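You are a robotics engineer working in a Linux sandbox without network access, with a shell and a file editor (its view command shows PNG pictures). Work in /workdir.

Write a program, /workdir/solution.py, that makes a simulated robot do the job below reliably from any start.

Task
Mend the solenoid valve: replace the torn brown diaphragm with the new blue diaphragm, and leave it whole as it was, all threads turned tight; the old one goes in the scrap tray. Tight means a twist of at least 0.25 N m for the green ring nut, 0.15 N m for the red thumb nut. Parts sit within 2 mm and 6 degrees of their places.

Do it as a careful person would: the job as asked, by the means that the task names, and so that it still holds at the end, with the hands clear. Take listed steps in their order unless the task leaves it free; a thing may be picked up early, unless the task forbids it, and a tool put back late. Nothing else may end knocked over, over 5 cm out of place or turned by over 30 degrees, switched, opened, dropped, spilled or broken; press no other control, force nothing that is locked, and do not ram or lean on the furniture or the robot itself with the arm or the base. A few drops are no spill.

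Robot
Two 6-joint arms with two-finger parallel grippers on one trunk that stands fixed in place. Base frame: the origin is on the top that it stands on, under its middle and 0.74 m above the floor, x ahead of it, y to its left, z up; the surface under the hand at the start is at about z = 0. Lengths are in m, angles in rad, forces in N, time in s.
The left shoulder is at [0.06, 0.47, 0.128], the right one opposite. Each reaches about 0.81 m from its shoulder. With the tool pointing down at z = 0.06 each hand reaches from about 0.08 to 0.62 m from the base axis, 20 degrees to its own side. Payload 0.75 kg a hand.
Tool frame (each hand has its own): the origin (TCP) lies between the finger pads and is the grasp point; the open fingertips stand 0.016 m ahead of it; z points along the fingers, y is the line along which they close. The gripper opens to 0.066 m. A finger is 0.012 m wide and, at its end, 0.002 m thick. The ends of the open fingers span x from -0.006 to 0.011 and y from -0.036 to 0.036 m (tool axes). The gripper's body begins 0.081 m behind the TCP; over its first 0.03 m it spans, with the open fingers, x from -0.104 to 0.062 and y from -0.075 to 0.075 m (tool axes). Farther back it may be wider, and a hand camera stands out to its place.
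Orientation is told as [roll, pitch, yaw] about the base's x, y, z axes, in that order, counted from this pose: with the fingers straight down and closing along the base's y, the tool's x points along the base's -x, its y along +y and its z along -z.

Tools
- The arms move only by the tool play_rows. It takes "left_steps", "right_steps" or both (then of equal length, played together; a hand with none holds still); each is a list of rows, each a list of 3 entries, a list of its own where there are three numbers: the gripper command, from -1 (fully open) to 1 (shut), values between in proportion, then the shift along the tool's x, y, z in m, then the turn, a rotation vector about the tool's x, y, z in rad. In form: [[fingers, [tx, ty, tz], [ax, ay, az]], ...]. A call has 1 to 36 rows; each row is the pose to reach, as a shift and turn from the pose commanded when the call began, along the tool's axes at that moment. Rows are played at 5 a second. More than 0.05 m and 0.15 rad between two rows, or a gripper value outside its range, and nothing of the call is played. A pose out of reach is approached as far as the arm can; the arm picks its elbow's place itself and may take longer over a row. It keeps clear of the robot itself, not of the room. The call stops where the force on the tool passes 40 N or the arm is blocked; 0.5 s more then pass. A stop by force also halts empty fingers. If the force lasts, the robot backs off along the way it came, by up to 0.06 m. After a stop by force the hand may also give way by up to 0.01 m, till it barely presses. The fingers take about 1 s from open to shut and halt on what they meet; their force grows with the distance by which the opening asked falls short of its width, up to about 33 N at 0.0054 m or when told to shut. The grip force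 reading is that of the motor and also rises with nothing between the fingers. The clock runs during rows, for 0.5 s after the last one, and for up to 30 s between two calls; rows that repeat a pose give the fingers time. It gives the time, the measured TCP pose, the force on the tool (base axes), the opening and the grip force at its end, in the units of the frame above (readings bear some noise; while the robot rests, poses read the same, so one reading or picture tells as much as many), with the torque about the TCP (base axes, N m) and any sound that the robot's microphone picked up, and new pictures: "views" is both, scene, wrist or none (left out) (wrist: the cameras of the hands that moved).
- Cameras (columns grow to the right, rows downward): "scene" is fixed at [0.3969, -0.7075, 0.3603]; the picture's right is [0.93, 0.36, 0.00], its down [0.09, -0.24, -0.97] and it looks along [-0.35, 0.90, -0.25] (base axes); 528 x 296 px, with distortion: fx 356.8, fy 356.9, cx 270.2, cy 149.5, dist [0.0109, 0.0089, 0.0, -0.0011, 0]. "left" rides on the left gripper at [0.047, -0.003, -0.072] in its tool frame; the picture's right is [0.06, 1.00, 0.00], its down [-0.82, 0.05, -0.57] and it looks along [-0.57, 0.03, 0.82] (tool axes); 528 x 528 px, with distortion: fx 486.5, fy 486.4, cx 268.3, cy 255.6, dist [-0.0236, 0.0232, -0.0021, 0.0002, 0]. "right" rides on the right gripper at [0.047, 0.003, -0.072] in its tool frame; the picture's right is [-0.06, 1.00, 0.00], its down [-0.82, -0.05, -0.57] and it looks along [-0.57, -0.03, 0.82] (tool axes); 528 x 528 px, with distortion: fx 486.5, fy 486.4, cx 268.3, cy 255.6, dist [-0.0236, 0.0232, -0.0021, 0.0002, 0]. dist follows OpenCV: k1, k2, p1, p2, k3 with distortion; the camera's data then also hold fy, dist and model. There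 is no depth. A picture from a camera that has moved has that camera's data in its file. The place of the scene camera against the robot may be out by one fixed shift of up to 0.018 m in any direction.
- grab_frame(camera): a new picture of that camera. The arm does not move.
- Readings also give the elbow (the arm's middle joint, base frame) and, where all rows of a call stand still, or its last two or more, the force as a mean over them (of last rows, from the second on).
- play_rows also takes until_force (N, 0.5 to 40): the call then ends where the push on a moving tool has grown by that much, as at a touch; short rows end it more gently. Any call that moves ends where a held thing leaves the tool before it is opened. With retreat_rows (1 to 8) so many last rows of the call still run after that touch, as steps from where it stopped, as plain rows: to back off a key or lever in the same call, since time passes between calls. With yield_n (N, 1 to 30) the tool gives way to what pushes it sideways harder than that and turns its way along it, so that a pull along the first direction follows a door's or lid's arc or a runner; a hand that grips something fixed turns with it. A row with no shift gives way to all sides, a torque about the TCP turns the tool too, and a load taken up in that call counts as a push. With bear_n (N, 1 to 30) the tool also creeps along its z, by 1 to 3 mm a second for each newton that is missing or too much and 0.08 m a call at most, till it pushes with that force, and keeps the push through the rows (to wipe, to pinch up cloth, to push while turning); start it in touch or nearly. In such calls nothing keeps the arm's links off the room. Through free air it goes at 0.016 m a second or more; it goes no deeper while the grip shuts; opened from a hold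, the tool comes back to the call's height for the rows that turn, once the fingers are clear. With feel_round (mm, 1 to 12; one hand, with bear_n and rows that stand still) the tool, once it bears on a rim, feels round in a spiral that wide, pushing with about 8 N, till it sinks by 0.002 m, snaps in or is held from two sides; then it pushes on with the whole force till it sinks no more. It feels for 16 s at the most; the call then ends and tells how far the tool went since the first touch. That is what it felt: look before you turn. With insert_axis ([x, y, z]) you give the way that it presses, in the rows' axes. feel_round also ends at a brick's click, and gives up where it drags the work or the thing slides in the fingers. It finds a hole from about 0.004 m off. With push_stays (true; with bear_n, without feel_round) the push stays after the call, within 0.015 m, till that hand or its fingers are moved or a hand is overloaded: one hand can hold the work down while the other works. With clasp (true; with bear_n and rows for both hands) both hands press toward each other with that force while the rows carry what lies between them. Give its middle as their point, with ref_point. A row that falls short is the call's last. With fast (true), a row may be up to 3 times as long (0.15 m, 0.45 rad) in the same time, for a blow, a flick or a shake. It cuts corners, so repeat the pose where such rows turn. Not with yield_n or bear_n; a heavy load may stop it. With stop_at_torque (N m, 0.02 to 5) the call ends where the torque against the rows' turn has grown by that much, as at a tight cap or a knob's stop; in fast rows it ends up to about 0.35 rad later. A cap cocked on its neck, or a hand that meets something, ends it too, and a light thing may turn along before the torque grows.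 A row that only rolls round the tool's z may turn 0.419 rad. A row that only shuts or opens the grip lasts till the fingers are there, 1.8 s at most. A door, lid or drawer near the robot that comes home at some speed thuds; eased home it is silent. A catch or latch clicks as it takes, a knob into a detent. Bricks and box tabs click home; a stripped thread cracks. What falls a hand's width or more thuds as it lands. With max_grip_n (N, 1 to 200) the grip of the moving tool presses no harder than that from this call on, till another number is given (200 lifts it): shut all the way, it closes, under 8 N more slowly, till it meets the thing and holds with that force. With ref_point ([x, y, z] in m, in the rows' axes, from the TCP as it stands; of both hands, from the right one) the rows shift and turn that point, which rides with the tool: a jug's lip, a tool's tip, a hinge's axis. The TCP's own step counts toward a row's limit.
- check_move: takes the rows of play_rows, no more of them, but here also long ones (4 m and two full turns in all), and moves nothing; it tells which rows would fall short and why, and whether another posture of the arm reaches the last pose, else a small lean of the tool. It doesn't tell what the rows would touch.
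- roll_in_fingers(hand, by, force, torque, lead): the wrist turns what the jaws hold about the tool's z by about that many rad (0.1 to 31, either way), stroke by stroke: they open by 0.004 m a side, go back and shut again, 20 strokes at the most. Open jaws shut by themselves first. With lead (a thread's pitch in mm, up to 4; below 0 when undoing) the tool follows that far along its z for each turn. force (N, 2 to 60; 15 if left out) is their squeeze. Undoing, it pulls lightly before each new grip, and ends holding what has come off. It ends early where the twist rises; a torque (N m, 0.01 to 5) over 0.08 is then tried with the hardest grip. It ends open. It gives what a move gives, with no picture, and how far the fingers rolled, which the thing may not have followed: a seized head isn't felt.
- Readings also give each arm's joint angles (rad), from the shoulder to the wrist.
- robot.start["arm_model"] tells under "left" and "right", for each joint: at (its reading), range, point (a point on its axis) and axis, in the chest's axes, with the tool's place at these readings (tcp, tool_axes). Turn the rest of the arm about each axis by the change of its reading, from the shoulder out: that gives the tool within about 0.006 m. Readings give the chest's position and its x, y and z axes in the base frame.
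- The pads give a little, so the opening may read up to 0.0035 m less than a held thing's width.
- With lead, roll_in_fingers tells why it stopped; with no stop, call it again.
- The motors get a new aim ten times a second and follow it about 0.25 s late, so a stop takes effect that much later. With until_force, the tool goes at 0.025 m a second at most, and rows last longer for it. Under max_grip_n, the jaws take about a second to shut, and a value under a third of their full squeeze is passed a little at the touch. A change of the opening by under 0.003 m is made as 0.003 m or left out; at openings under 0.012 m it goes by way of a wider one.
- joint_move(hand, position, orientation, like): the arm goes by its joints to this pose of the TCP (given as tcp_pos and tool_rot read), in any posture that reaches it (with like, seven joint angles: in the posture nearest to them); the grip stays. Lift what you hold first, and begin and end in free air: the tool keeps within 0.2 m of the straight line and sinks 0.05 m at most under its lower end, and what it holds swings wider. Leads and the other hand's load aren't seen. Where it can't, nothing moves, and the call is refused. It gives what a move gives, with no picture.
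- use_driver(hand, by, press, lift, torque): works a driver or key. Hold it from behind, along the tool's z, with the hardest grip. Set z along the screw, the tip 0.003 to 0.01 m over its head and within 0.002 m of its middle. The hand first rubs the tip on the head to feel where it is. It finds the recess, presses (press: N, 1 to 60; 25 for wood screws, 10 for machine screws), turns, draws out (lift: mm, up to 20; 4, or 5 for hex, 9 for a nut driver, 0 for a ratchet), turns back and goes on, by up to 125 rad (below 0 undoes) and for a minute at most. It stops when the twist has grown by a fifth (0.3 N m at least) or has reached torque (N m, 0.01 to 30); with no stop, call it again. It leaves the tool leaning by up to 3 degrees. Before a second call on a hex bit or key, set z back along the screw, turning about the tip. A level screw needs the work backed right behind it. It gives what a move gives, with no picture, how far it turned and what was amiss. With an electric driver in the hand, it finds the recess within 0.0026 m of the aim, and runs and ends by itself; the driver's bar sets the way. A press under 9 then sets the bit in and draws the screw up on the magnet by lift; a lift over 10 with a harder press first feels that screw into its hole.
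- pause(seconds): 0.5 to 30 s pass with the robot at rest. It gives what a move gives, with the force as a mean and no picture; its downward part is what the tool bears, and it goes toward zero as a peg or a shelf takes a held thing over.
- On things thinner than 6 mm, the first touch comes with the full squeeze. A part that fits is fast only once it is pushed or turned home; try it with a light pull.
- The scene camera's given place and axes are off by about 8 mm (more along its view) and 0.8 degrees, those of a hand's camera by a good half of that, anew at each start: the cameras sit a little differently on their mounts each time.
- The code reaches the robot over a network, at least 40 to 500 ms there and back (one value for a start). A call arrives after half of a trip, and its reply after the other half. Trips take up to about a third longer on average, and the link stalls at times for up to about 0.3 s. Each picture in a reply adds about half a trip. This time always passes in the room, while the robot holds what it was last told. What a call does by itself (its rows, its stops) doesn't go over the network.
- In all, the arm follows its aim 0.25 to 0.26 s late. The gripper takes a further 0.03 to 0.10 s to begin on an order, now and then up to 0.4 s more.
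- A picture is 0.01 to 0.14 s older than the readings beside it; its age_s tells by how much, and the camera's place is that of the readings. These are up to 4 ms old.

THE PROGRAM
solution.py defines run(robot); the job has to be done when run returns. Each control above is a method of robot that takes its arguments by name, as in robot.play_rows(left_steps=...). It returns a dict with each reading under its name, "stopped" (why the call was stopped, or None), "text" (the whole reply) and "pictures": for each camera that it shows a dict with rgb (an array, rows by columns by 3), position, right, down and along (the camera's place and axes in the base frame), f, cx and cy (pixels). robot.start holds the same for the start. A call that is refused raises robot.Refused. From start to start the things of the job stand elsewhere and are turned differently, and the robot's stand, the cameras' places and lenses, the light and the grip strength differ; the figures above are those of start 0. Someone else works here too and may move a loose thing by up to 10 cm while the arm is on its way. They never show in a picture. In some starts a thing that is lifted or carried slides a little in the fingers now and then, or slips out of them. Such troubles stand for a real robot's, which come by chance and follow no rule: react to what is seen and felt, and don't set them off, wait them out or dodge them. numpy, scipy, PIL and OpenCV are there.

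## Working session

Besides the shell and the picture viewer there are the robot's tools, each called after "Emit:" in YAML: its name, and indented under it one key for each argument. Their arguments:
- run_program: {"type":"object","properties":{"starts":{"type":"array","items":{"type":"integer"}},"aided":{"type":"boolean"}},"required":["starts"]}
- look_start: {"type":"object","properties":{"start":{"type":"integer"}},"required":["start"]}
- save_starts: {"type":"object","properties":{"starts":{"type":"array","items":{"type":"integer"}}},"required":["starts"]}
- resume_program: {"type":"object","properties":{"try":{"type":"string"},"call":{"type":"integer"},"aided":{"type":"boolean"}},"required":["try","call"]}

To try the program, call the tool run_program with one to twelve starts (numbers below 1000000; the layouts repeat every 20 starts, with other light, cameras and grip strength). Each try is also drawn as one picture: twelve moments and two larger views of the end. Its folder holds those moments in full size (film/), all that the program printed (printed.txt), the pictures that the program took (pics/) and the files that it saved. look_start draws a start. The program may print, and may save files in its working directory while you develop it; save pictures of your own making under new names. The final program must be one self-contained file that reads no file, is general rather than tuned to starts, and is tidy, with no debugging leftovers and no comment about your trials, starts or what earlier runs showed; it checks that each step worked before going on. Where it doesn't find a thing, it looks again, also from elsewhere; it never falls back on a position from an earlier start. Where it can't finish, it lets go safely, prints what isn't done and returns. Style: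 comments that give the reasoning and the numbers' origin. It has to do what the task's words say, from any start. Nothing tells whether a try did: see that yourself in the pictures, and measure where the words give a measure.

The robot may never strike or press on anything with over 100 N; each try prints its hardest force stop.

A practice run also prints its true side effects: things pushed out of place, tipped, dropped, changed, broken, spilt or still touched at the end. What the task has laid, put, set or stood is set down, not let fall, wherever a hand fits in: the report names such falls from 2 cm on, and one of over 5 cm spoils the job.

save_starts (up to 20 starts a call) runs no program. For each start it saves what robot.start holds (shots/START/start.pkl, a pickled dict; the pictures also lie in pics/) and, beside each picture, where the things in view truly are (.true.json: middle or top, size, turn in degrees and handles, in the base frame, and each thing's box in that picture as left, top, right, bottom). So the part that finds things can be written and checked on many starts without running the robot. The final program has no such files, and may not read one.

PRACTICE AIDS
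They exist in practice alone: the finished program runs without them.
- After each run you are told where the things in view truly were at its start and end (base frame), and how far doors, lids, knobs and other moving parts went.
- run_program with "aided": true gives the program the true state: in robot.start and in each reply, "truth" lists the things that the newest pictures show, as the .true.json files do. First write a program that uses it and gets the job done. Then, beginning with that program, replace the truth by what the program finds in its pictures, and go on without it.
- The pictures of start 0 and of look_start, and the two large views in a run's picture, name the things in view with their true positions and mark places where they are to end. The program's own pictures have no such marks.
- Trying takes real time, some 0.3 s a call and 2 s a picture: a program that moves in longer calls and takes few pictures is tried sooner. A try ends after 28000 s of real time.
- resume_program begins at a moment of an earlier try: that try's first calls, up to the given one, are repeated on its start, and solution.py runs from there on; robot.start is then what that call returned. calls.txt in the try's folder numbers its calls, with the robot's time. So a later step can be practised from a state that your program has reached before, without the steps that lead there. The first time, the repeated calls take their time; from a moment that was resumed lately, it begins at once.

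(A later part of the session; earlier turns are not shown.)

View /workdir/tmp/a.png

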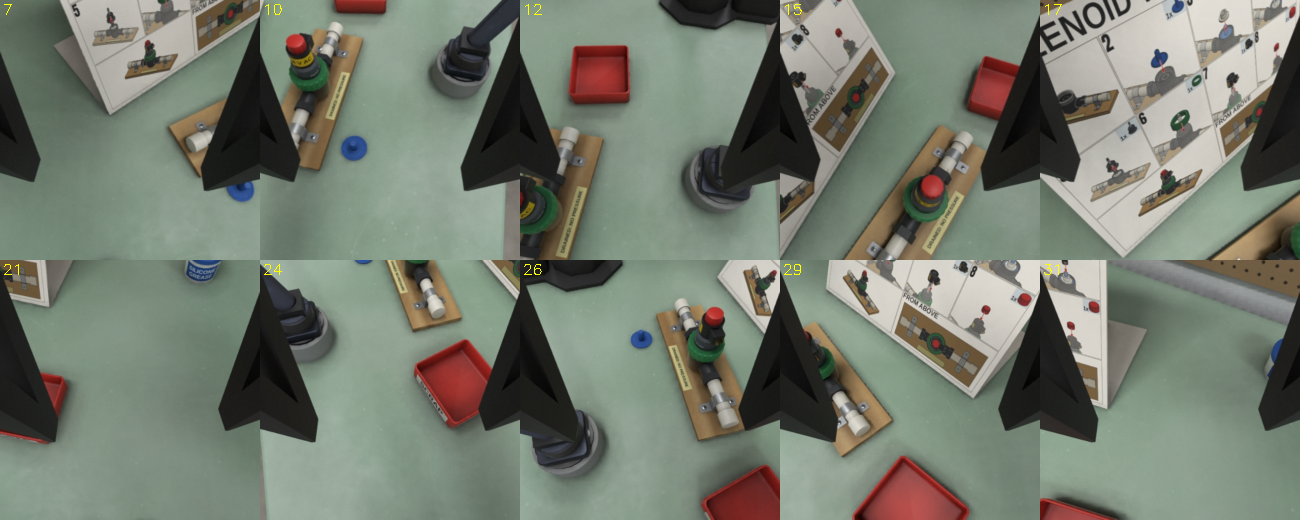

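```bash
cd /workdir && ls && wc -l src/*.py && cat src/g_world.py
```

```text
__pycache__
dev
mk
mka
mkd
pics
runs
shots
sm
solution.py
src
start0
tmp
tv
   99 src/a_geom.py
  123 src/b_shape.py
  148 src/c_fit.py
  121 src/c_search.py
  115 src/d_models.py
  131 src/e_arm.py
  167 src/f_hand.py
  170 src/g_world.py
  740 src/h_job.py
 1814 total
# ----------------------------------------------------------------------------
# Where the things are
# ----------------------------------------------------------------------------

# The map of the table: a grid over all that the arms can reach.
CELL = 5
GROUND = np.stack(np.meshgrid(np.arange(-200, 700, CELL), np.arange(-600, 600, CELL), 0.0, indexing="ij"), -1)[:, :, 0]


class World:
    """Where things are. A Kalman filter joins all views of the valve into its place and the arms' errors."""

    def __init__(self, robot):
        self.state = np.r_[0.0, 0.0, 0.0, Hand.USUAL, Hand.USUAL]
        self.covariance = np.diag(np.r_[50.0, 50.0, 0.2, Hand.SPREAD, Hand.SPREAD] ** 2)
        self.slots = {"left": slice(3, 25), "right": slice(25, 47)}
        self.hands = [Hand(robot, side, self.state[slot]) for side, slot in self.slots.items()]
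        self.bench, self.tray, self.ring, self.head = make_bench(), make_tray(), make_ring(), make_head()
        self.spring, self.plate = make_spring(), make_plate()
        self.old = make_diaphragm("torn brown diaphragm", "brown")
        self.new = make_diaphragm("new blue diaphragm", "blue")
        self.things = [self.tray, self.ring, self.head, self.spring, self.plate, self.old, self.new]
        self.stack = [self.new, self.plate, self.spring, self.head]
        for part in (self.ring, self.head, self.spring, self.plate, self.old):
            part.place = raised(part.seat)
        self.bare = np.zeros(GROUND.shape[:2], bool)
        self.room = np.full(self.bare.shape, np.inf)

    def valve(self, state=None):
        x, y, yaw = (self.state if state is None else state)[:3]
        return pose((x, y, 0), (0, 0, yaw))

    def pose_of(self, thing):
        if thing.place is None:
            raise Trouble(f"the {thing.name} has to be looked for")
        return self.valve() @ thing.place

    def note(self, thing, T):
        thing.place = inverse(self.valve()) @ T

    def slide_ring(self, part, height):
        """Once undone, the ring nut rides on the head, this high over its foot, and counts to its shape."""
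        if part is self.head:
            part.shape = joined([(make_head().shape, np.eye(4)), (self.ring.shape, raised(height))])

    def rest(self, thing, T):
        """Notes where a thing has come to rest. The ring nut sinks to the head's foot only on a flat floor."""
        self.note(thing, T)
        self.slide_ring(thing, RING_ON_THREAD if T[2, 3] > 20 else 0)

    def placed(self, but=()):
        return [thing for thing in self.things if thing.place is not None and thing not in but]

    def scene(self, shot, but=()):
        """The shapes that may show in a shot, the bench first."""
        held = [(shot.hand.held.shape, shot.tool() @ shot.hand.in_hand)] if shot.hand.held not in (None, *but) else []
        return [(self.bench, self.valve()), *held, *((thing.shape, self.pose_of(thing)) for thing in self.placed(but))]

    def calibrate(self, shot, shape=None, found_at=None):
        """Fits the bench in a shot and corrects the state by it. Tells whether the bench showed.

        At first sight, `shape` is the whole valve and `found_at` the pose that a search gave for it.
        """
        hand, slot = shot.hand, self.slots[shot.hand.side]
        # The tool's unexplained error is forgotten over some 400 mm or 1.5 rad of travel.
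        local, reading = slot.start + np.arange(10, 16), hand.arm.forward(shot.joints)
        moved, hand.last_look = to_vector(inverse(hand.last_look) @ reading), reading
        kept = np.exp(-np.linalg.norm(moved[:3]) / 400 - np.linalg.norm(moved[3:]) / 1.5 - 0.01)
        self.state[local] *= kept
        self.covariance[local] *= kept
        self.covariance[:, local] *= kept
        self.covariance[local, local] += (1 - kept ** 2) * Hand.SPREAD[10:16] ** 2

        def seen(state):
            return inverse(hand.camera_at(shot.joints, state[slot])) @ self.valve(state)

        back = inverse(seen(self.state))
        H = np.zeros((6, len(self.state)))
        for i in np.r_[0:3, slot]:
            H[:, i] = to_vector(back @ seen(self.state + 1e-5 * np.eye(len(self.state))[i])) / 1e-5
        spread = H @ self.covariance @ H.T
        vague = np.trace(spread[:3, :3]) > 3 ** 2 and shape is None
        # From afar an edge merges with the shadow beside it, so views from beyond 200 mm count less.
        weight = min(200 / np.linalg.norm(back[:3, 3]), 1) ** 3
        fit = fit_shape(shape or self.bench, self.valve(), spread / weight,
                        [shot.view([] if shape else self.scene(shot)[1:])], (30, 12, 4) if vague else (6, 4), found_at)
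        if not (fit.good(0.6, 100) if vague else fit.good(0.55, 40)):
            return False
        gain = self.covariance @ H.T @ np.linalg.inv(spread)
        self.state += gain @ to_vector(inverse(self.valve()) @ fit.pose)
        self.covariance -= gain @ (spread - np.linalg.inv(np.linalg.inv(spread) + weight * fit.information)) @ gain.T
        return True

    def measure(self, thing, shots, across, up, tilt, score=None):
        """Fits a thing near its known place, which may be off by so much. Tells whether it is there."""
        # A thing that is there scores about 0.8, and one that is not under 0.2; the shiny spring has fainter edges.
        score = score or (0.35 if thing is self.spring else 0.45)
        guess = self.pose_of(thing)
        fit = fit_shape(thing.shape, guess, level_spread(guess, across, up, tilt, 0.05),
                        [shot.view(self.scene(shot, [thing])) for shot in shots],
                        (30, 12, 4) if across > 2 else (16, 4) if up > 1 else (6, 4))
        if fit.good(score, 15):
            self.note(thing, fit.pose)
        return fit.good(score, 15)

    def off_board(self, points):
        """The distance of points from the board."""
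        return np.linalg.norm(np.maximum(abs(apply(inverse(self.valve()), points)[..., :2]) - [140, 50], 0), axis=-1)

    def gap(self, points, but=()):
        """The distance of points from the board and from all known things."""
        return np.min([self.off_board(points), *(np.linalg.norm(points[..., :2] - self.pose_of(thing)[:2, 3], axis=-1)
                                                 - thing.radius for thing in self.placed(but))], 0)

    def chart(self, shots):
        """Maps the bare table. `room` is the distance to anything else that is unknown, and so may be tall."""
        for shot in shots:
            canvas = Canvas(shot.view())
            bare = (likeness(canvas.tones, STUFF["table"]) > 0.25) & (canvas.stuff == STUFF["table"])
            cells = (shot.project(apply(inverse(canvas.camera), GROUND)).astype(np.float32) - 1) / 3
            self.bare |= cv2.remap(cv2.blur(bare.astype(np.float32), (3, 3)), cells, None, cv2.INTER_LINEAR) > 0.8
        # Known things hide some 20 mm of table around them, and specks under 25 mm are noise.
        unknown = (~self.bare & (self.gap(GROUND) > 20)).astype(np.uint8)
        unknown = cv2.morphologyEx(unknown, cv2.MORPH_OPEN, np.ones((5, 5)))
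        self.room = CELL * cv2.distanceTransform(1 - unknown, cv2.DIST_L2, 5)

    def room_at(self, points):
        cells = np.rint((points[..., :2] - GROUND[0, 0, :2]) / CELL).astype(int)
        cells = np.clip(cells, 0, np.array(self.room.shape) - 1)
        return self.room[cells[..., 0], cells[..., 1]]

    def elbow_room(self, T):
        """How far the gripper stays from unknown things; discs cover its rail, its back, its camera and the wrist."""
        discs = apply(T, [(0, 0, -81), (-70, 0, -81), (47, 0, -81), (0, 0, -HAND)])
        return (self.room_at(discs) - [75, 35, 25, 45]).min()

    def buried(self, points, but):
        """How many of the points lie inside or under known things, found by casting rays from far above."""
        eye = points.mean(0) + 5000 * UP
        scene = [(self.bench, self.valve()), *((thing.shape, self.pose_of(thing)) for thing in self.placed(but))]
        return (cast([(shape, pose(-eye) @ T) for shape, T in scene], points - eye)[0] < 1).sum()

    def on_valve(self, part):
        return part.place is not None and np.hypot(*part.place[:2, 3]) < 10

    def in_tray(self, point):
        return self.tray.place is not None and abs(apply(inverse(self.pose_of(self.tray)), point)[:2]).max() < 50

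    def floor(self, point):
        """The height on which something would lie at a point."""
        return 4.0 if self.in_tray(point) else 12.0 if self.off_board(point) == 0 else 0.0

    def spot(self, thing, shot):
        """The pose of a thing anywhere in a shot, standing, leaning or fallen, or None."""
        canvas = Canvas(shot.view(self.scene(shot, [thing])))
        if thing is self.spring:
            return canvas.search_spring(self.floor)
        self.slide_ring(thing, 0)
        fits = [canvas.search(thing, self.floor)]
        if fits[0] and fits[0].good(0.78):
            return fits[0].pose
        fits.append(canvas.search(thing, self.floor, [pitched(18 * DEG)], 0.08))
        if thing is self.head:
            # On a fallen head the ring nut may hang anywhere.
            thing.shape = make_head().shape
            canvas.ignore(self.ring.colour)
        fits.append(canvas.search(thing, self.floor, thing.fallen, 0.08))
        return max((fit for fit in fits if fit), key=lambda fit: fit.score).pose if any(fits) else None
```

```bash
cd /workdir && cat src/h_job.py | sed -n 1,330p
```

```text
# ----------------------------------------------------------------------------
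# Travelling and looking
# ----------------------------------------------------------------------------

# Arguments of Hand.overlook: where an idle hand waits, five views that cover its side of the table,
# and five in between for a second look.
REST = (160, 20, 65)
FIRST_VIEWS = ((160, 30, 70), (170, 80, 70), (350, 82, 65), (350, 58, 65), (350, 34, 65))
MORE_VIEWS = ((130, 55, 78), (150, 100, 75), (290, 95, 60), (270, 68, 55), (270, 45, 60))

TALLEST = 280  # the TCP's height for passing over unknown things; the leaflet is 266 mm tall
RESERVE = 20  # the reach that an arm keeps in hand, to cover its 3 degrees of joint error

# Points on the open fingers, around the gripper's body (its given size, with 5 mm to spare) and on the wrist.
GRIPPER = np.vstack([make_fingers(FULL_OPENING).points[::8], make_fingers(40).points[::8],
                     np.mgrid[-109:67:10j, -80:80:9j, -126:-76:3j].reshape(3, -1).T,
                     np.mgrid[-45:45:2j, -40:40:5j, -240:-140:6j].reshape(3, -1).T])


class Looking:
    """Gets the hands and their cameras about. Only one hand is out at a time, so the arms cannot meet."""

    def __init__(self, robot):
        self.world = World(robot)
        self.hand = self.world.hands[0]

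    def withdraw(self):
        self.travel(self.hand.overlook(*REST))

    def use(self, hand):
        if hand is not self.hand:
            self.withdraw()
        self.hand = hand

    def level(self):
        """The TCP's height for passing 18 mm over everything known; the valve's bare body is 64 mm tall."""
        top = max(64, *(apply(thing.place, thing.shape.points)[:, 2].max() for thing in self.world.placed()))
        return top + self.hand.hang() + 18

    def drawback(self, hand, T, part=None):
        """How bad a tool pose is, roughly in mm.

        It counts if the gripper is near unknown things, at the end of its reach, in a thing other than `part`,
        or at the robot's trunk, which is 90 mm across.
        """
        points = apply(T, GRIPPER)
        return (max(-self.world.elbow_room(T), 0) + 10 * max(RESERVE - hand.reserve(T), 0)
                + 3 * self.world.buried(points, [part]) + 2 * max(50 - np.hypot(*points.T[:2]).min(), 0))

    def travel(self, goal):
        """Goes up, across and down. The way across bends aside to stay 15 mm clear of unknown things."""
        hand, here = self.hand, self.hand.aim()
        near = apart(here, goal) < 20 and np.linalg.norm(rotvec(inverse(here) @ goal)) < 0.2
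        level = max(here[2, 3], goal[2, 3]) if near else self.level()
        first, last = (raised(max(level - T[2, 3], 0)) @ T for T in (here, goal))
        # Halfway the wrist is as its joints would be, so that it turns the right way round.
        halfway = hand.pose_at((hand.joints_for(first) + hand.joints_for(last)) / 2, hand.errors)

        def via(bend):
            return pose((first + last)[:3, 3] / 2 + bend * np.cross(UP, (last - first)[:3, 3]), halfway[:3, :3])

        def cost(bend):
            way = [blend(end, via(bend), share) for end in (first, last) for share in (0.3, 0.6, 0.9)]
            return (sum(max(15 - self.world.elbow_room(T), 0) for T in way if T[2, 3] < TALLEST)
                    + 60 * abs(bend) + 10 * max(RESERVE - hand.reserve(via(bend)), 0))

        hand.move(first, via(min((0, -0.15, 0.15, -0.3, 0.3), key=cost)), last, goal)

    def look(self, goal=None):
        """Takes a picture from `goal`, or from here. Whatever it shows of the bench goes into the calibration."""
        if goal is not None:
            self.travel(goal)
        shot = Shot(self.hand)
        self.world.calibrate(shot)
        return shot

    def sweep(self, views):
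        """Pictures from above, with both hands."""
        # Most of the ground between the arms is bare table, which gives each camera's white balance.
        ground = GROUND[(abs(GROUND[..., 0] - 180) < 120) & (abs(GROUND[..., 1]) < 400)][None]
        shots = []
        for hand in self.world.hands:
            self.use(hand)
            own = []
            for view in views:
                hand.move(hand.overlook(*view), speed=250.0)
                own.append(Shot(hand))
            pixels = [shot.project(apply(inverse(shot.view()[1]), ground)) for shot in own]
            colours = np.vstack([shot.sample(at)[shot.inside(at)] for shot, at in zip(own, pixels)])
            odd = np.linalg.norm(tone(colours) - np.median(tone(colours), 0), axis=1)
            gains = PALETTE[STUFF["table"]] / colours[odd <= np.quantile(odd, 0.33)].mean(0)
            hand.gains = hand.gains * gains
            for shot in own:
                shot.rgb *= gains
            shots += own
        return shots

    def survey(self):
        """Finds the valve (with each hand, to calibrate both), the tray, the new diaphragm and the bare table."""
        world = self.world
        for hand in world.hands:
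            hand.arm.jump(hand.arm.joints)
            hand.move(raised(max(TALLEST + 40 - hand.aim()[2, 3], 0)) @ hand.aim(), hand.overlook(*REST))
        whole = Thing("valve", joined([(world.bench, np.eye(4)), (world.ring.shape, world.ring.place),
                                       (world.head.shape, world.head.place)]), "green", 68)
        shots, seen_by = [], set()
        for views in (FIRST_VIEWS, MORE_VIEWS):
            for shot in self.sweep(views):
                shots.append(shot)
                fit = Canvas(shot.view()).search(whole)
                if fit and fit.good(0.7, 150):
                    if not seen_by:
                        world.state[:3] = *fit.pose[:2, 3], heading(fit.pose)
                    if world.calibrate(shot, whole.shape, fit.pose):
                        seen_by.add(shot.hand)
            canvases = [Canvas(shot.view(world.scene(shot, [world.tray, world.new]))) for shot in shots if seen_by]
            for thing in (world.tray, world.new):
                fits = [fit for fit in (canvas.search(thing) for canvas in canvases) if fit]
                if fits:
                    world.note(thing, max(fits, key=lambda fit: fit.score ** 3 * fit.count).pose)
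            if len(seen_by) == 2 and len(world.placed()) == len(world.things):
                world.chart(shots)
                return
        missing = [thing.name for thing in world.things if thing.place is None] if len(seen_by) == 2 else ["valve"]
        raise Trouble("not found: " + ", ".join(missing))

    def view_from_above(self, point, distance, swing=0.0, elevation=65 * DEG):
        """A picture of a point from the side `swing`, by the hand that is out unless only the other gets there."""
        views = [(hand, hand.viewing(point, distance, hand.facing + swing + turn, elevation),
                  20 * abs(turn) + 60 * (hand is not self.hand))
                 for hand in ([self.hand] if self.hand.held else self.world.hands) for turn in (0, 0.5, -0.5, 1, -1)]
        hand, T, _ = min(views, key=lambda view: self.drawback(*view[:2]) + view[2])
        self.use(hand)
        return self.look(raised(max(self.level() - T[2, 3], 0)) @ T)

    def search_around(self, point):
        """Pictures, taken as they are asked for: first around a point, then of the whole table."""
        # From 320 mm a picture spans 350 mm, which takes in a thing that has been moved by 100 mm.
        for swing in (0, 1.1, -1.1):
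            yield self.view_from_above(np.r_[point[:2], 0], 320, swing)
        for hand in [self.hand] if self.hand.held else self.world.hands:
            for view in FIRST_VIEWS + MORE_VIEWS:
                self.use(hand)
                yield self.look(hand.overlook(*view))

    def find(self, thing):
        """Looks for a thing that has been lost. What shows in a picture is checked in a closer one."""
        world, near = self.world, self.hand.pose()
        world.slide_ring(thing, RING_ON_THREAD)
        # What was lost over the valve may have dropped into it.
        if thing is not world.tray and apart(near, world.valve()) < 60:
            thing.place = raised((thing.seat + thing.entry) / 2)
            shots = [self.view_from_above(world.pose_of(thing)[:3, 3], 230, swing) for swing in (0.7, -0.7)]
            if world.measure(thing, shots, 3, 8, 0.15, score=0.65):
                return
            thing.place = None
        # Only from nearly straight above do the spring's stripes tell whether it stands.
        elevation = (78 if thing is world.spring else 65) * DEG
        distance = 160 + max(2 * thing.radius, 1.6 * thing.height)
        for shot in self.search_around(near[:3, 3]):
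            T = world.spot(thing, shot)
            for swing in (0, 1.1, -1.1) if T is not None else ():
                middle = apply(T, (0, 0, thing.height / 2))
                closer = world.spot(thing, self.view_from_above(middle, distance, swing, elevation))
                if closer is not None and apart(closer, T) < 25:
                    world.rest(thing, closer)
                    return
        raise Trouble(f"the {thing.name} is not to be found")


# ----------------------------------------------------------------------------
# Taking parts, setting them down and putting them in
# ----------------------------------------------------------------------------

def leaning(point, yaw, side, angle, tilt=0.0, bank=0.0):
    """The tool pose with the pads at a point that leans by `angle` toward `yaw`, its camera up (`side` 0) or down.

    `bank` turns it about an axis that leans the same way by `tilt`.
    """
    turn = pitched(tilt) @ spun(bank) @ pitched(angle - tilt) @ spun(side * np.pi) @ DOWN
    return pose(point, (0, 0, yaw)) @ turn @ pose((-2, 0, -6))


class Handling(Looking):
    """The moves that the steps of the job are made of."""

    def pointing_down(self, point, part=None):
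        """A fingers-down pose at a point, turned as the arm likes it best unless something is in the way."""
        hand = self.hand

        def cost(yaw):
            return (8 * abs(wrap(yaw - 0.75 * hand.facing)) + abs(wrap(yaw - heading(hand.aim() @ DOWN)))
                    + self.drawback(hand, downward(point, yaw), part))

        # Looking along the pipe, the camera would see white and grey parts against white and grey.
        yaws = heading(self.world.valve()) + np.array([45, 68, 90, 112, 135, -45, -68, -90, -112, -135]) * DEG
        return downward(point, min(yaws, key=cost))

    def grasp(self, part):
        """The tool pose in which a standing part is gripped; the pads' middle is 10 mm beyond the TCP."""
        hand, T = self.hand, self.world.pose_of(part)
        point = apply(T, (0, 0, part.hold - 10)) + 10 * UP
        if part is not self.world.head:
            return self.pointing_down(point, part)
        # The coil is gripped across its plug, the way round that suits this hand at the valve,
        # and a little off that where the wrist would be at its stop.
        yaw = heading(T) + np.pi * (np.cos(heading(self.world.valve()) - hand.facing) < 0)
        return max((downward(point, yaw + off) for off in (0, 0.4, -0.4)), key=lambda T: hand.reserve(T) > RESERVE)

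    def pick(self, part):
        """Looks at a standing part from just above, as it may have been moved, then grips and lifts it."""
        hand, world = self.hand, self.world
        hand.open_to(FULL_OPENING)
        on_valve = world.on_valve(part)
        for _ in range(3):
            above = raised(45) @ self.grasp(part)
            if not world.measure(part, [self.look(above)], *((1, 1, 0.01) if on_valve else (5, 2.5, 0.01))):
                part.place = None
                raise Trouble(f"the {part.name} had moved")
            if apart(above, self.grasp(part)) < 8:
                break
        hand.open_to(part.width + 26)
        hand.settle(self.grasp(part))
        if not hand.shut_on(part):
            part.place = part.place if on_valve else None
            raise Trouble(f"the fingers missed the {part.name}")
        # Shutting has brought the part into the fingers' middle plane.
        hand.held, hand.in_hand = part, inverse(hand.pose()) @ world.pose_of(part)
        hand.in_hand[1, 3] = 0
        part.place = None
        world.slide_ring(part, RING_HANGING)
        # The lift is slow as far as the diaphragm's stem guides the part. If it sticks, the soft arm lags behind.
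        hand.shift((0, 0, 22 if on_valve else 12), 25.0)
        if hand.miss(hand.aim())[2] < -BLOCKED:
            hand.shift((0, 0, -22))
            self.release()
            raise Trouble(f"the {part.name} is stuck")

    def regard(self):
        """Measures how the held part sits, and tells whether it could."""
        hand, shot = self.hand, self.look()
        square = pose((0, 0, 12)) @ DOWN
        # Gripped rubber is squashed as a whole like its 12 mm stem, by up to 15 %; the pads give 1.4 mm.
        squash = np.clip((hand.arm.width + 1.4) / 12, 0.85, 1)
        shape = joined([(hand.held.shape, np.diag([1, squash, 1, 1]) @ inverse(square) @ hand.in_hand)])
        views = [shot.view(self.world.scene(shot, [hand.held]))]
        # Between flat pads it can slide in x and z and swing about y. That is believed only if it fits clearly
        # better, most of all with the spring, whose many turns offer edges to any pose.
        fit = fit_shape(shape, shot.tool() @ square, [0.7, 0.2, 1, 0.005, 0.006, 0.03], views, (12, 4))
        slid = fit_shape(shape, shot.tool() @ square, [2, 0.2, 3, 0.005, 0.06, 0.03], views, (40, 12, 4))
        if slid.good(max(fit.score + (0.2 if hand.held is self.world.spring else 0.05), 0.6)):
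            fit = slid
        if fit.good():
            hand.in_hand = inverse(shot.tool()) @ fit.pose @ inverse(square) @ hand.in_hand
        return fit.good()

    def holding_at(self, foot):
        """The tool pose in which the held part stands upright with its foot at a point; the head as on the valve."""
        hand, world = self.hand, self.world
        if hand.askew():
            return self.pointing_down(foot + hand.hang() * UP)
        if hand.held is world.head:
            return pose(foot, (0, 0, heading(world.valve()))) @ inverse(hand.in_hand)
        yaw = heading(self.pointing_down(foot + 20 * UP)) - heading(inverse(hand.in_hand))
        return pose(foot, (0, 0, yaw)) @ inverse(hand.in_hand)

    def press(self, goal):
        """Goes straight down to 2 mm beyond `goal` (some 3 N). Tells whether nothing held it up on the way.

        The joints' friction hides so light a touch in the force reading, but it shows in the soft arm's lag.
        """
        hand = self.hand
        height = hand.miss(goal)[2]
        while height > -2:
            step = min(4.5, height + 2.01)
            height -= step
            hand.shift((0, 0, -step))
            if hand.miss(goal)[2] > max(height + 3.5, 2.5):
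                return False
        return True

    def release(self):
        """Lets the held part go and backs off along the fingers. Of a part held askew, the place stays unknown."""
        hand = self.hand
        part, hand.held = hand.held, None
        if not hand.askew():
            self.world.rest(part, hand.pose() @ hand.in_hand)
        # With the push still on, the fingertips would drop onto the part's flange and drag it aside.
        hand.arm.play([raised(2.5) @ hand.arm.command])
        hand.open_to(hand.arm.width + 16)
        hand.shift(-45 * hand.aim()[:3, 2], 60.0)
        hand.open_to(FULL_OPENING)

    def set_down(self, foot):
        """Stands the held part on a point. A place where it meets something too early is struck off the map."""
        self.travel(raised(36) @ self.holding_at(foot))
        self.regard()
        self.hand.move(raised(7) @ self.holding_at(foot), speed=50.0)
        self.press(self.holding_at(foot))
        if self.hand.miss(self.holding_at(foot))[2] > 6:
            self.world.bare &= np.linalg.norm(GROUND - foot, axis=-1) > 70
            raise Trouble("the place is not free")
        self.release()

    def free_place(self, hands, space=60):
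        """A bare spot near the valve, with `space` for the open fingers around it.

        Unknown things may be tall enough to meet the gripper's body, so they are given 50 mm more, also on the
        way to the valve. Fingers down, these hands work well from 230 to 490 mm off their shoulders.
        """
        world = self.world
        out = [np.linalg.norm(GROUND[..., :2] - hand.arm.shoulder[:2], axis=-1) for hand in hands]
        room = np.minimum(world.room, world.room_at(0.7 * GROUND + 0.3 * world.valve()[:3, 3]) + space / 6)
        lacks = (space + 50 - room, space - world.gap(GROUND), np.max(out, 0) - 490, 230 - np.min(out, 0))
        cost = np.linalg.norm(GROUND - world.valve()[:3, 3], axis=-1) + 8 * np.maximum(lacks, 0).sum(0)
        return GROUND.reshape(-1, 3)[np.where(world.bare, cost, np.inf).argmin()]

    def let_go(self):
        """Backs off upward; what the hand holds is set down on the table."""
        hand = self.hand
        if not hand.held:
            hand.open_to(max(hand.arm.width + 16, 40))
        hand.shift((0, 0, np.clip(self.level() - hand.aim()[2, 3], 1, 60)), 50.0)
        if hand.held:
            self.set_down(self.free_place([hand]))
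        hand.open_to(FULL_OPENING)

    def insert(self):
        """Lowers the held part into the valve. Where it meets a rim, it tries again a little aside."""
        hand, world, part = self.hand, self.world, self.hand.held
```

```bash
cd /workdir && cat src/h_job.py | sed -n 330,740p
```

```text
        hand, world, part = self.hand, self.world, self.hand.held

        def goal(foot, attempt):
            # The attempts lie about 1 mm apart on a sunflower spiral.
            return self.holding_at(apply(world.valve() @ spun(2.4 * attempt), (0.55 * np.sqrt(attempt), 0, foot)))

        # What slides down the stem is let go just short of its seat, so that it isn't pressed or dragged.
        depth = np.clip(part.entry - 8, part.seat, part.seat + 3)
        self.travel(goal(part.entry + 34, 0))
        for attempt in range(9):
            self.regard()
            # The closest fit is the plate's on the stem, with 0.65 mm to a side and a chamfer. A picture from
            # just above shows part and valve together, so what is left of the arm's errors drops out.
            for _ in range(3):
                hover = goal(part.entry + 4, attempt)
                hand.settle(hover, 0.6)
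                if not self.regard() or hand.askew():
                    raise Trouble(f"the {part.name} has shifted in the fingers")
                if np.hypot(*hand.miss(goal(0, attempt))[:2]) < 0.8:
                    break
            if self.press(goal(depth, attempt)):
                self.release()
                return
            hand.move(raised(30) @ hover, speed=50.0)
        raise Trouble(f"the {part.name} does not go in")

    def seated(self, part, turn=4 * DEG):
        """Looks whether a part has gone right down, with a margin to the 2 mm and 6 degrees that are allowed.

        Two pictures 50 degrees apart give its height to half a mm; if they say no, a third is taken.
        The head must also be within `turn` of the way it faced.
        """
        hand, world = self.hand, self.world
        part.place = home = pose((0, 0, part.seat), (0, 0, heading(part.place)))
        middle = apply(world.pose_of(part), (0, 0, part.height / 2))
        # From the side one looks through the spring; only from above do its turns close up to an outline.
        first, *others = (raised(45) @ self.grasp(part) @ spun(swing) if part is world.spring else
                          hand.viewing(middle, 170, hand.facing + swing, 35 * DEG)
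                          for swing in (0, -50 * DEG, 50 * DEG))
        # The diaphragm's rim lies in the valve's shade, so less of it shows.
        score = 0.3 if part is world.new else 0.4

        def room(T):
            return min(world.elbow_room(T), hand.reserve(T))

        second, third = sorted(others, key=room, reverse=True)
        shots = [self.look(first)]
        for T in [second, third] if room(third) > 10 else [second]:
            shots.append(self.look(T))
            part.place = home
            if (world.measure(part, shots, 1, 1.5, 0.02, score) and apart(part.place, home) < 2
                    and abs(part.place[2, 3] - part.seat) < 1.7 and lean(part.place) < 4 * DEG
                    and (part is not world.head or abs(heading(part.place)) < turn)):
                return True
        return False

    def straddle_fallen(self, part, height, leans, opening):
        """Brings the open fingers around a fallen part, `height` along its axis, 1.5 mm clear of the floor.

        The hand leans by the first (side, angle) of `leans` that has room, which is returned.
        """
        world, T = self.world, self.world.pose_of(part)
        point, tilt = apply(T, (0, 0, height)), lean(T)
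        # Either end of the spring may become its top, and what lies upside down can be tipped any way.
        ways = 2 if part is world.spring else 12 if tilt > 165 * DEG else 1
        yaws = np.arctan2(T[1, 2], T[0, 2]) + np.arange(ways) * 2 * np.pi / ways
        grips = []
        for hand, yaw, (side, angle), bank in product(world.hands, yaws, leans, (0, -25 * DEG, 25 * DEG)):
            above = leaning(point + 70 * UP, yaw, side, 0, tilt, bank)
            goal = leaning(point, yaw, side, angle, tilt, bank)
            cost = (max(self.drawback(hand, above, part), self.drawback(hand, goal, part)) - 0.01 * hand.reserve(goal)
                    + (hand is not self.hand) + 6 * leans.index((side, angle)) + 10 * abs(bank))
            grips.append((cost, hand, above, goal, side, angle))
        cost, hand, above, goal, side, angle = min(grips, key=lambda grip: grip[0])
        if cost > 60:
            raise Trouble(f"the {part.name} lies where no hand gets at it")
        self.use(hand)
        self.travel(above)
        hand.open_to(opening)
        part.place = None
        too_deep = max(world.floor(point) + 1.5 - lowest(goal, make_fingers(opening).points), 0)
        hand.settle(goal @ raised(too_deep / goal[2, 2]), 1.5)
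        return side, angle

    def lift_fallen(self, part, T):
        """Lifts a part that was gripped lying at `T` straight up, and brings the fingers upright."""
        hand, here = self.hand, self.hand.aim()
        hand.held, hand.in_hand = part, inverse(hand.pose()) @ T
        hand.move(raised(30) @ here, downward(here[:3, 3] + 80 * UP, heading(here @ DOWN)), speed=40.0)

    def swing_up(self, head):
        """Stands the fallen head up: held by its thumb nut with only 3 N, it swings down and hangs upright."""
        # Lying at 112 degrees, the coil overhangs the thumb nut; upright fingers clear it at the nut's very top.
        T, angle = self.world.pose_of(head), max(lean(head.place) - 112 * DEG, 0)
        self.straddle_fallen(head, head.height, [(0, angle), (1, angle + 10 * DEG)], 42)
        hand = self.hand
        # Too wide a grip is on the coil, too narrow a one on the nut's edge.
        for _ in range(4):
            hand.open_to(0, 10)
            excess = hand.arm.width - THUMB_NUT_WIDTH
            if abs(excess) < 1.5:
                break
            hand.open_to(42)
            hand.shift(2.5 * np.sign(excess) * unit(T[:3, 2] * [1, 1, 0]))
        else:
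            raise Trouble("the fingers missed the thumb nut")
        self.lift_fallen(head, T)
        hand.in_hand = raised(head.heart + 6) @ DOWN
        self.world.slide_ring(head, RING_HANGING)
        goal = self.pointing_down(self.free_place([hand]) + (head.heart + 6) * UP)
        self.travel(raised(14) @ goal)
        hand.open_to(0, 3)
        # It is lowered until it bears, so that it doesn't drop even if it has not swung down.
        self.press(raised(-55) @ goal)
        self.release()

    def tip_up(self, part):
        """Stands a light fallen part up: it is gripped with the hand leaning one way, and set down leaning the other.

        The gripper's body clears the table at 38 degrees to its back, and at 48 to the camera's side; it then
        stands out by 115 mm. Where there is no room to lean, the part is only moved, to lie where there is.
        """
        T, turn = self.world.pose_of(part), max(lean(part.place) - part.rights, 0)
        leans = [(0, min(38 * DEG, turn)), (1, min(48 * DEG, turn)), (0, 0), (1, 0)]
        side, angle = self.straddle_fallen(part, part.heart, leans, 2 * part.radius + 20)
        hand, back = self.hand, angle - turn if angle else 0
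        hand.open_to(0)
        self.lift_fallen(part, T)
        place = self.free_place([hand], 115) + part.heart * UP

        def cost(yaw):
            T = leaning(place, yaw, side, back or 38 * DEG)
            return self.drawback(hand, T) + self.drawback(hand, leaning(place, yaw, side, 0)) - 0.01 * hand.reserve(T)

        yaw = min(np.arange(0, 360, 20) * DEG, key=cost)
        if cost(yaw) > 60:
            raise Trouble(f"there is no room to stand the {part.name} up")
        goal = leaning(place, yaw, side, back)
        place -= min(lowest(goal @ hand.in_hand, part.shape.points), lowest(goal, GRIPPER)) * UP
        self.travel(leaning(place + 50 * UP, yaw, side, 0))
        hand.settle(leaning(place, yaw, side, back), 1.5)
        self.release()
        hand.move(leaning(place + 80 * UP, yaw, side, 0))


# ----------------------------------------------------------------------------
# The job
# ----------------------------------------------------------------------------

STROKE = 1.8  # rad; any longer and the fingers would meet the pins of the coil's plug
LEAD = 3.0 / (2 * np.pi)  # the ring nut rises 3 mm a turn, so its 9 mm of thread take 11 strokes
RING_TIGHT, THUMB_NUT_TIGHT = 0.25, 0.15  # N m, as the task asks


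class Job(Handling):
    """The steps of the job. `hands` is in the order of preference; `troubled` tells that a step is being repeated."""

    def __init__(self, robot):
        super().__init__(robot)
        self.hands, self.troubled = self.world.hands, False

    def prepare(self):
        """Finds the things and ranks the hands: the first is the better at the valve, else at the new diaphragm."""
        world = self.world
        self.survey()
        self.hands = sorted(world.hands, key=lambda hand: -min(hand.reach(world.valve()), 50)
                            - 0.01 * hand.reach(world.pose_of(world.new)))

    def fetch(self, part, target):
        """Takes a part in a hand that also reaches the pose `target`, if need be by way of the table.

        A part that is lost is first looked for, and one that has fallen is stood up.
        """
        world = self.world
        for _ in range(4):
            if part.place is None:
                self.find(part)
            if lean(part.place) < 15 * DEG:
                break
            (self.swing_up if part is world.head else self.tip_up)(part)
            part.place = None
        else:
            raise Trouble(f"the {part.name} does not stay standing")
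        source = world.pose_of(part)
        able = [hand for hand in self.hands if min(hand.reach(source), hand.reach(target)) > RESERVE]
        if not able:
            self.use(max(self.hands, key=lambda hand: hand.reach(source)))
            self.pick(part)
            self.set_down(self.free_place(self.hands))
        self.use(able[0] if able else max(self.hands, key=lambda hand: hand.reach(target)))
        self.pick(part)

    def park(self, part):
        """Takes a part out of the valve and stands it on the table."""
        self.fetch(part, self.world.valve())
        self.set_down(self.free_place([self.hand]))
        if not self.world.measure(part, [self.look()], 3, 2, 0.01):
            raise Trouble(f"the {part.name} does not stand where it was put")

    def fit_in(self, part):
        """Puts a part into the valve. After any trouble, the part that belongs under it is first checked again."""
        world = self.world
        if self.troubled and part is not world.new:
            if part.place is None:
                self.find(part)
            if world.on_valve(part):
                self.park(part)
            below = world.stack[world.stack.index(part) - 1]
            if not (world.on_valve(below) and self.seated(below)):
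                self.fit_in(below)
        self.fetch(part, world.valve())
        self.insert()
        if not self.seated(part):
            raise Trouble(f"the {part.name} does not sit right")

    def scrap(self):
        """Stands the torn diaphragm in the tray. The tray may have been moved, so it is looked at before and after."""
        world, tray, old = self.world, self.world.tray, self.world.old

        def at(thing):
            return world.pose_of(thing)[:3, 3]

        for thing in (tray, old):
            if thing.place is None:
                self.find(thing)
        if not world.in_tray(at(old)):
            self.fetch(old, world.pose_of(tray))
            if not world.measure(tray, [self.look(raised(150) @ self.holding_at(at(tray)))], 6, 2, 0.01):
                tray.place = None
                self.find(tray)
            self.set_down(np.r_[at(tray)[:2], world.floor(at(tray))])
        shot = self.view_from_above(at(tray), 250)
        for thing in (tray, old):
            if not world.measure(thing, [shot], 5, 2, 0.01):
                thing.place = None
        if old.place is None or not world.in_tray(at(old)):
            raise Trouble("the torn diaphragm is not seen in the tray")

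    def at_ring(self, turn):
        """The tool pose on the ring nut at the start of a stroke by `turn`, which is centred across the plug."""
        world = self.world
        yaw = self.hand.facing + wrap(2 * (heading(world.pose_of(world.head)) - self.hand.facing)) / 2
        return downward((*world.valve()[:2, 3], world.ring.place[2, 3] + world.ring.hold), yaw + turn / 2)

    def straddle_ring(self, turn):
        """Brings the open fingers down around the ring nut. They clear it by 3 mm, so it is viewed thrice first."""
        self.use(self.hands[0])
        hand, world = self.hand, self.world
        hand.open_to(FULL_OPENING)
        shots = [self.look(raised(height) @ self.at_ring(way))
                 for height, way in ((100, -turn), (100, turn), (52, turn))]
        if not world.measure(world.ring, shots, 0.5, 5, 0.01):
            raise Trouble("the ring nut is not where it should be")
        hand.settle(raised(20) @ self.at_ring(turn))
        hand.shift((0, 0, -20))

    def grip_ring(self, turn):
        self.hand.centre(self.at_ring(turn))
        if not self.hand.shut_on(self.world.ring):
            raise Trouble("the fingers missed the ring nut")

    def stroke(self, turn, pace, **options):
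        """Turns the ring nut; returns why that was stopped, if it was. Doing it up, the hand leads it downward."""
        self.grip_ring(turn)
        if turn > 0:
            self.hand.shift((0, 0, -LEAD * turn))
        return self.hand.arm.roll(turn, pace, **options)

    def back_stroke(self, turn):
        """Opens, turns back for the next stroke and looks how high the ring nut's foot now is."""
        hand, world = self.hand, self.world
        hand.open_to(FULL_OPENING)
        hand.arm.roll(wrap(heading(hand.aim()) - heading(self.at_ring(turn))))
        shot = self.look()
        world.ring.place = raised(world.ring.place[2, 3] - LEAD * turn)
        # From so close the ring nut's ribs stand out from its smooth model, so fewer edges match.
        world.measure(world.ring, [shot], 0.4, 1.5, 0.005, score=0.33)
        world.measure(world.head, [shot], 0.3, 0.3, 0.003)
        return world.ring.place[2, 3]

    def ring_is_loose(self, turn):
        """Tries the ring nut with a pull. If it follows, it is off its thread, and is set on the thread's start."""
        hand, ring = self.hand, self.world.ring
        self.grip_ring(turn)
        before, depth = hand.pose(), ring.entry - ring.place[2, 3]
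        pull = max(depth + 5, BLOCKED + 2)
        hand.shift((0, 0, pull))
        loose = hand.miss(before)[2] > 0.6 * pull
        hand.shift((0, 0, (depth - 1 if loose else 0) - pull), 10.0)
        hand.open_to(FULL_OPENING)
        if loose:
            ring.place = raised(ring.entry)
        return loose

    def undo_ring(self):
        """Turns until three looks in a row, each good to half a mm, show the ring nut at the top of its thread."""
        ring = self.world.ring
        self.straddle_ring(-STROKE)
        feet = []
        while len(feet) < 3 or np.mean(feet[-3:]) < ring.entry - 0.7 or min(feet[-3:]) < ring.entry - 1:
            if len(feet) == 24:
                raise Trouble("the ring nut does not come off")
            self.stroke(-STROKE, 0.3)
            feet.append(self.back_stroke(-STROKE))
            # On its thread, four strokes would raise it by 3.4 mm.
            if len(feet) > 4 and feet[-1] < feet[-5] + 1.5 and self.ring_is_loose(-STROKE):
                break
        self.hand.shift((0, 0, 80), 80.0)
        ring.place = None
        self.world.slide_ring(self.world.head, RING_ON_THREAD)

    def tighten(self, name, goal, torque):
        """Grips a nut at `goal` and turns it on in small steps. Tells whether it took clearly more than `torque`.

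        The torque reading holds the wrist's friction, so that is first read with open fingers and taken off.
        What is left still scatters by 0.05 N m; hence two readings must agree, and the aim is 75 % over.
        """
        hand = self.hand

        def twist(angle):
            hand.arm.roll(angle)
            return hand.arm.reply[hand.side + "_moment"][2]

        hand.centre(goal)
        twist(0.02)
        friction = np.mean([twist(0.02) for _ in range(3)])
        hand.open_to(0)
        taken = [0.0]
        while len(taken) <= 30 and min(taken[-2:]) < 1.75 * torque:
            taken.append(twist(0.012) - friction)
        hand.open_to(hand.arm.width + 20)
        most = np.minimum(taken[1:], taken[:-1]).max()
        print(f"The {name} took {most:.2f} N m ({torque} N m are asked for).")
        return most > 1.4 * torque

    def do_up_ring(self):
        """Runs the ring nut down until it is seen at its seat and the torque rises, and tightens it."""
        world, ring = self.world, self.world.ring
        if ring.place is None:
            world.head.shape, ring.place = make_head().shape, raised(ring.entry)
        self.straddle_ring(STROKE)
        jammed = idle = 0
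        for _ in range(20):
            # A stop takes effect 0.25 s late, so these strokes are slow: that is under 0.1 rad.
            stopped = self.stroke(STROKE, 0.06, stop_at_torque=RING_TIGHT)
            down = self.back_stroke(STROKE) < ring.seat + 2
            if stopped and down and self.tighten(ring.name, self.at_ring(STROKE), RING_TIGHT):
                self.hand.shift((0, 0, 95), 80.0)
                return
            jammed = jammed + 1 if stopped and not down else 0
            if jammed == 4:
                self.undo_ring()
                raise Trouble("the ring nut jammed on its thread")
            # The last 2 mm of the thread take three strokes at the most.
            idle = idle + 1 if down else 0
            if idle == 5 and self.ring_is_loose(STROKE):
                raise Trouble("the ring nut had not caught its thread")
        raise Trouble("the ring nut does not come tight")

    def do_up_thumb_nut(self):
        """The thumb nut has not been undone, but only a twist shows that it is tight."""
        goal = raised(THUMB_NUT_HOLD - self.world.head.hold) @ self.grasp(self.world.head)
        self.travel(raised(32) @ goal)
        self.hand.open_to(THUMB_NUT_WIDTH + 20)
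        self.hand.settle(goal)
        tight = self.tighten("red thumb nut", goal, THUMB_NUT_TIGHT)
        self.hand.shift((0, 0, 35), 80.0)
        if not tight:
            raise Trouble("the thumb nut is not tight yet")

    def inspect(self):
        if not self.seated(self.world.head, 6 * DEG):
            raise Trouble("the valve head does not sit as it did")

    def steps(self):
        """Each step is its name, its method and that method's arguments."""
        stack = self.world.stack
        return [("find the things", self.prepare),
                ("undo the ring nut", self.undo_ring),
                *((f"take out the {part.name}", self.park, part) for part in stack[:0:-1]),
                ("put the torn diaphragm in the scrap tray", self.scrap),
                *((f"fit the {part.name}", self.fit_in, part) for part in stack),
                ("tighten the ring nut", self.do_up_ring),
                ("tighten the thumb nut", self.do_up_thumb_nut),
                ("check the work", self.inspect)]

    def persist(self, step, arguments, tries=6):
        """Does a step; after any trouble the hand is freed and the step begun anew. Tells whether it worked."""
        self.troubled = False
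        for tried in range(tries + 1):
            try:
                if self.troubled:
                    self.let_go()
                if tried < tries:
                    step(*arguments)
                    return True
            except Trouble as trouble:
                print(f"Trouble: {trouble}")
                self.troubled = True
        return False

    def run(self):
        steps = self.steps()
        while steps and self.persist(steps[0][1], steps[0][2:]):
            steps.pop(0)
        print("Not done: " + "; ".join(step[0] for step in steps) if steps else "The valve is mended.")
        self.persist(self.withdraw, (), 2)


def run(robot):
    Job(robot).run()
```

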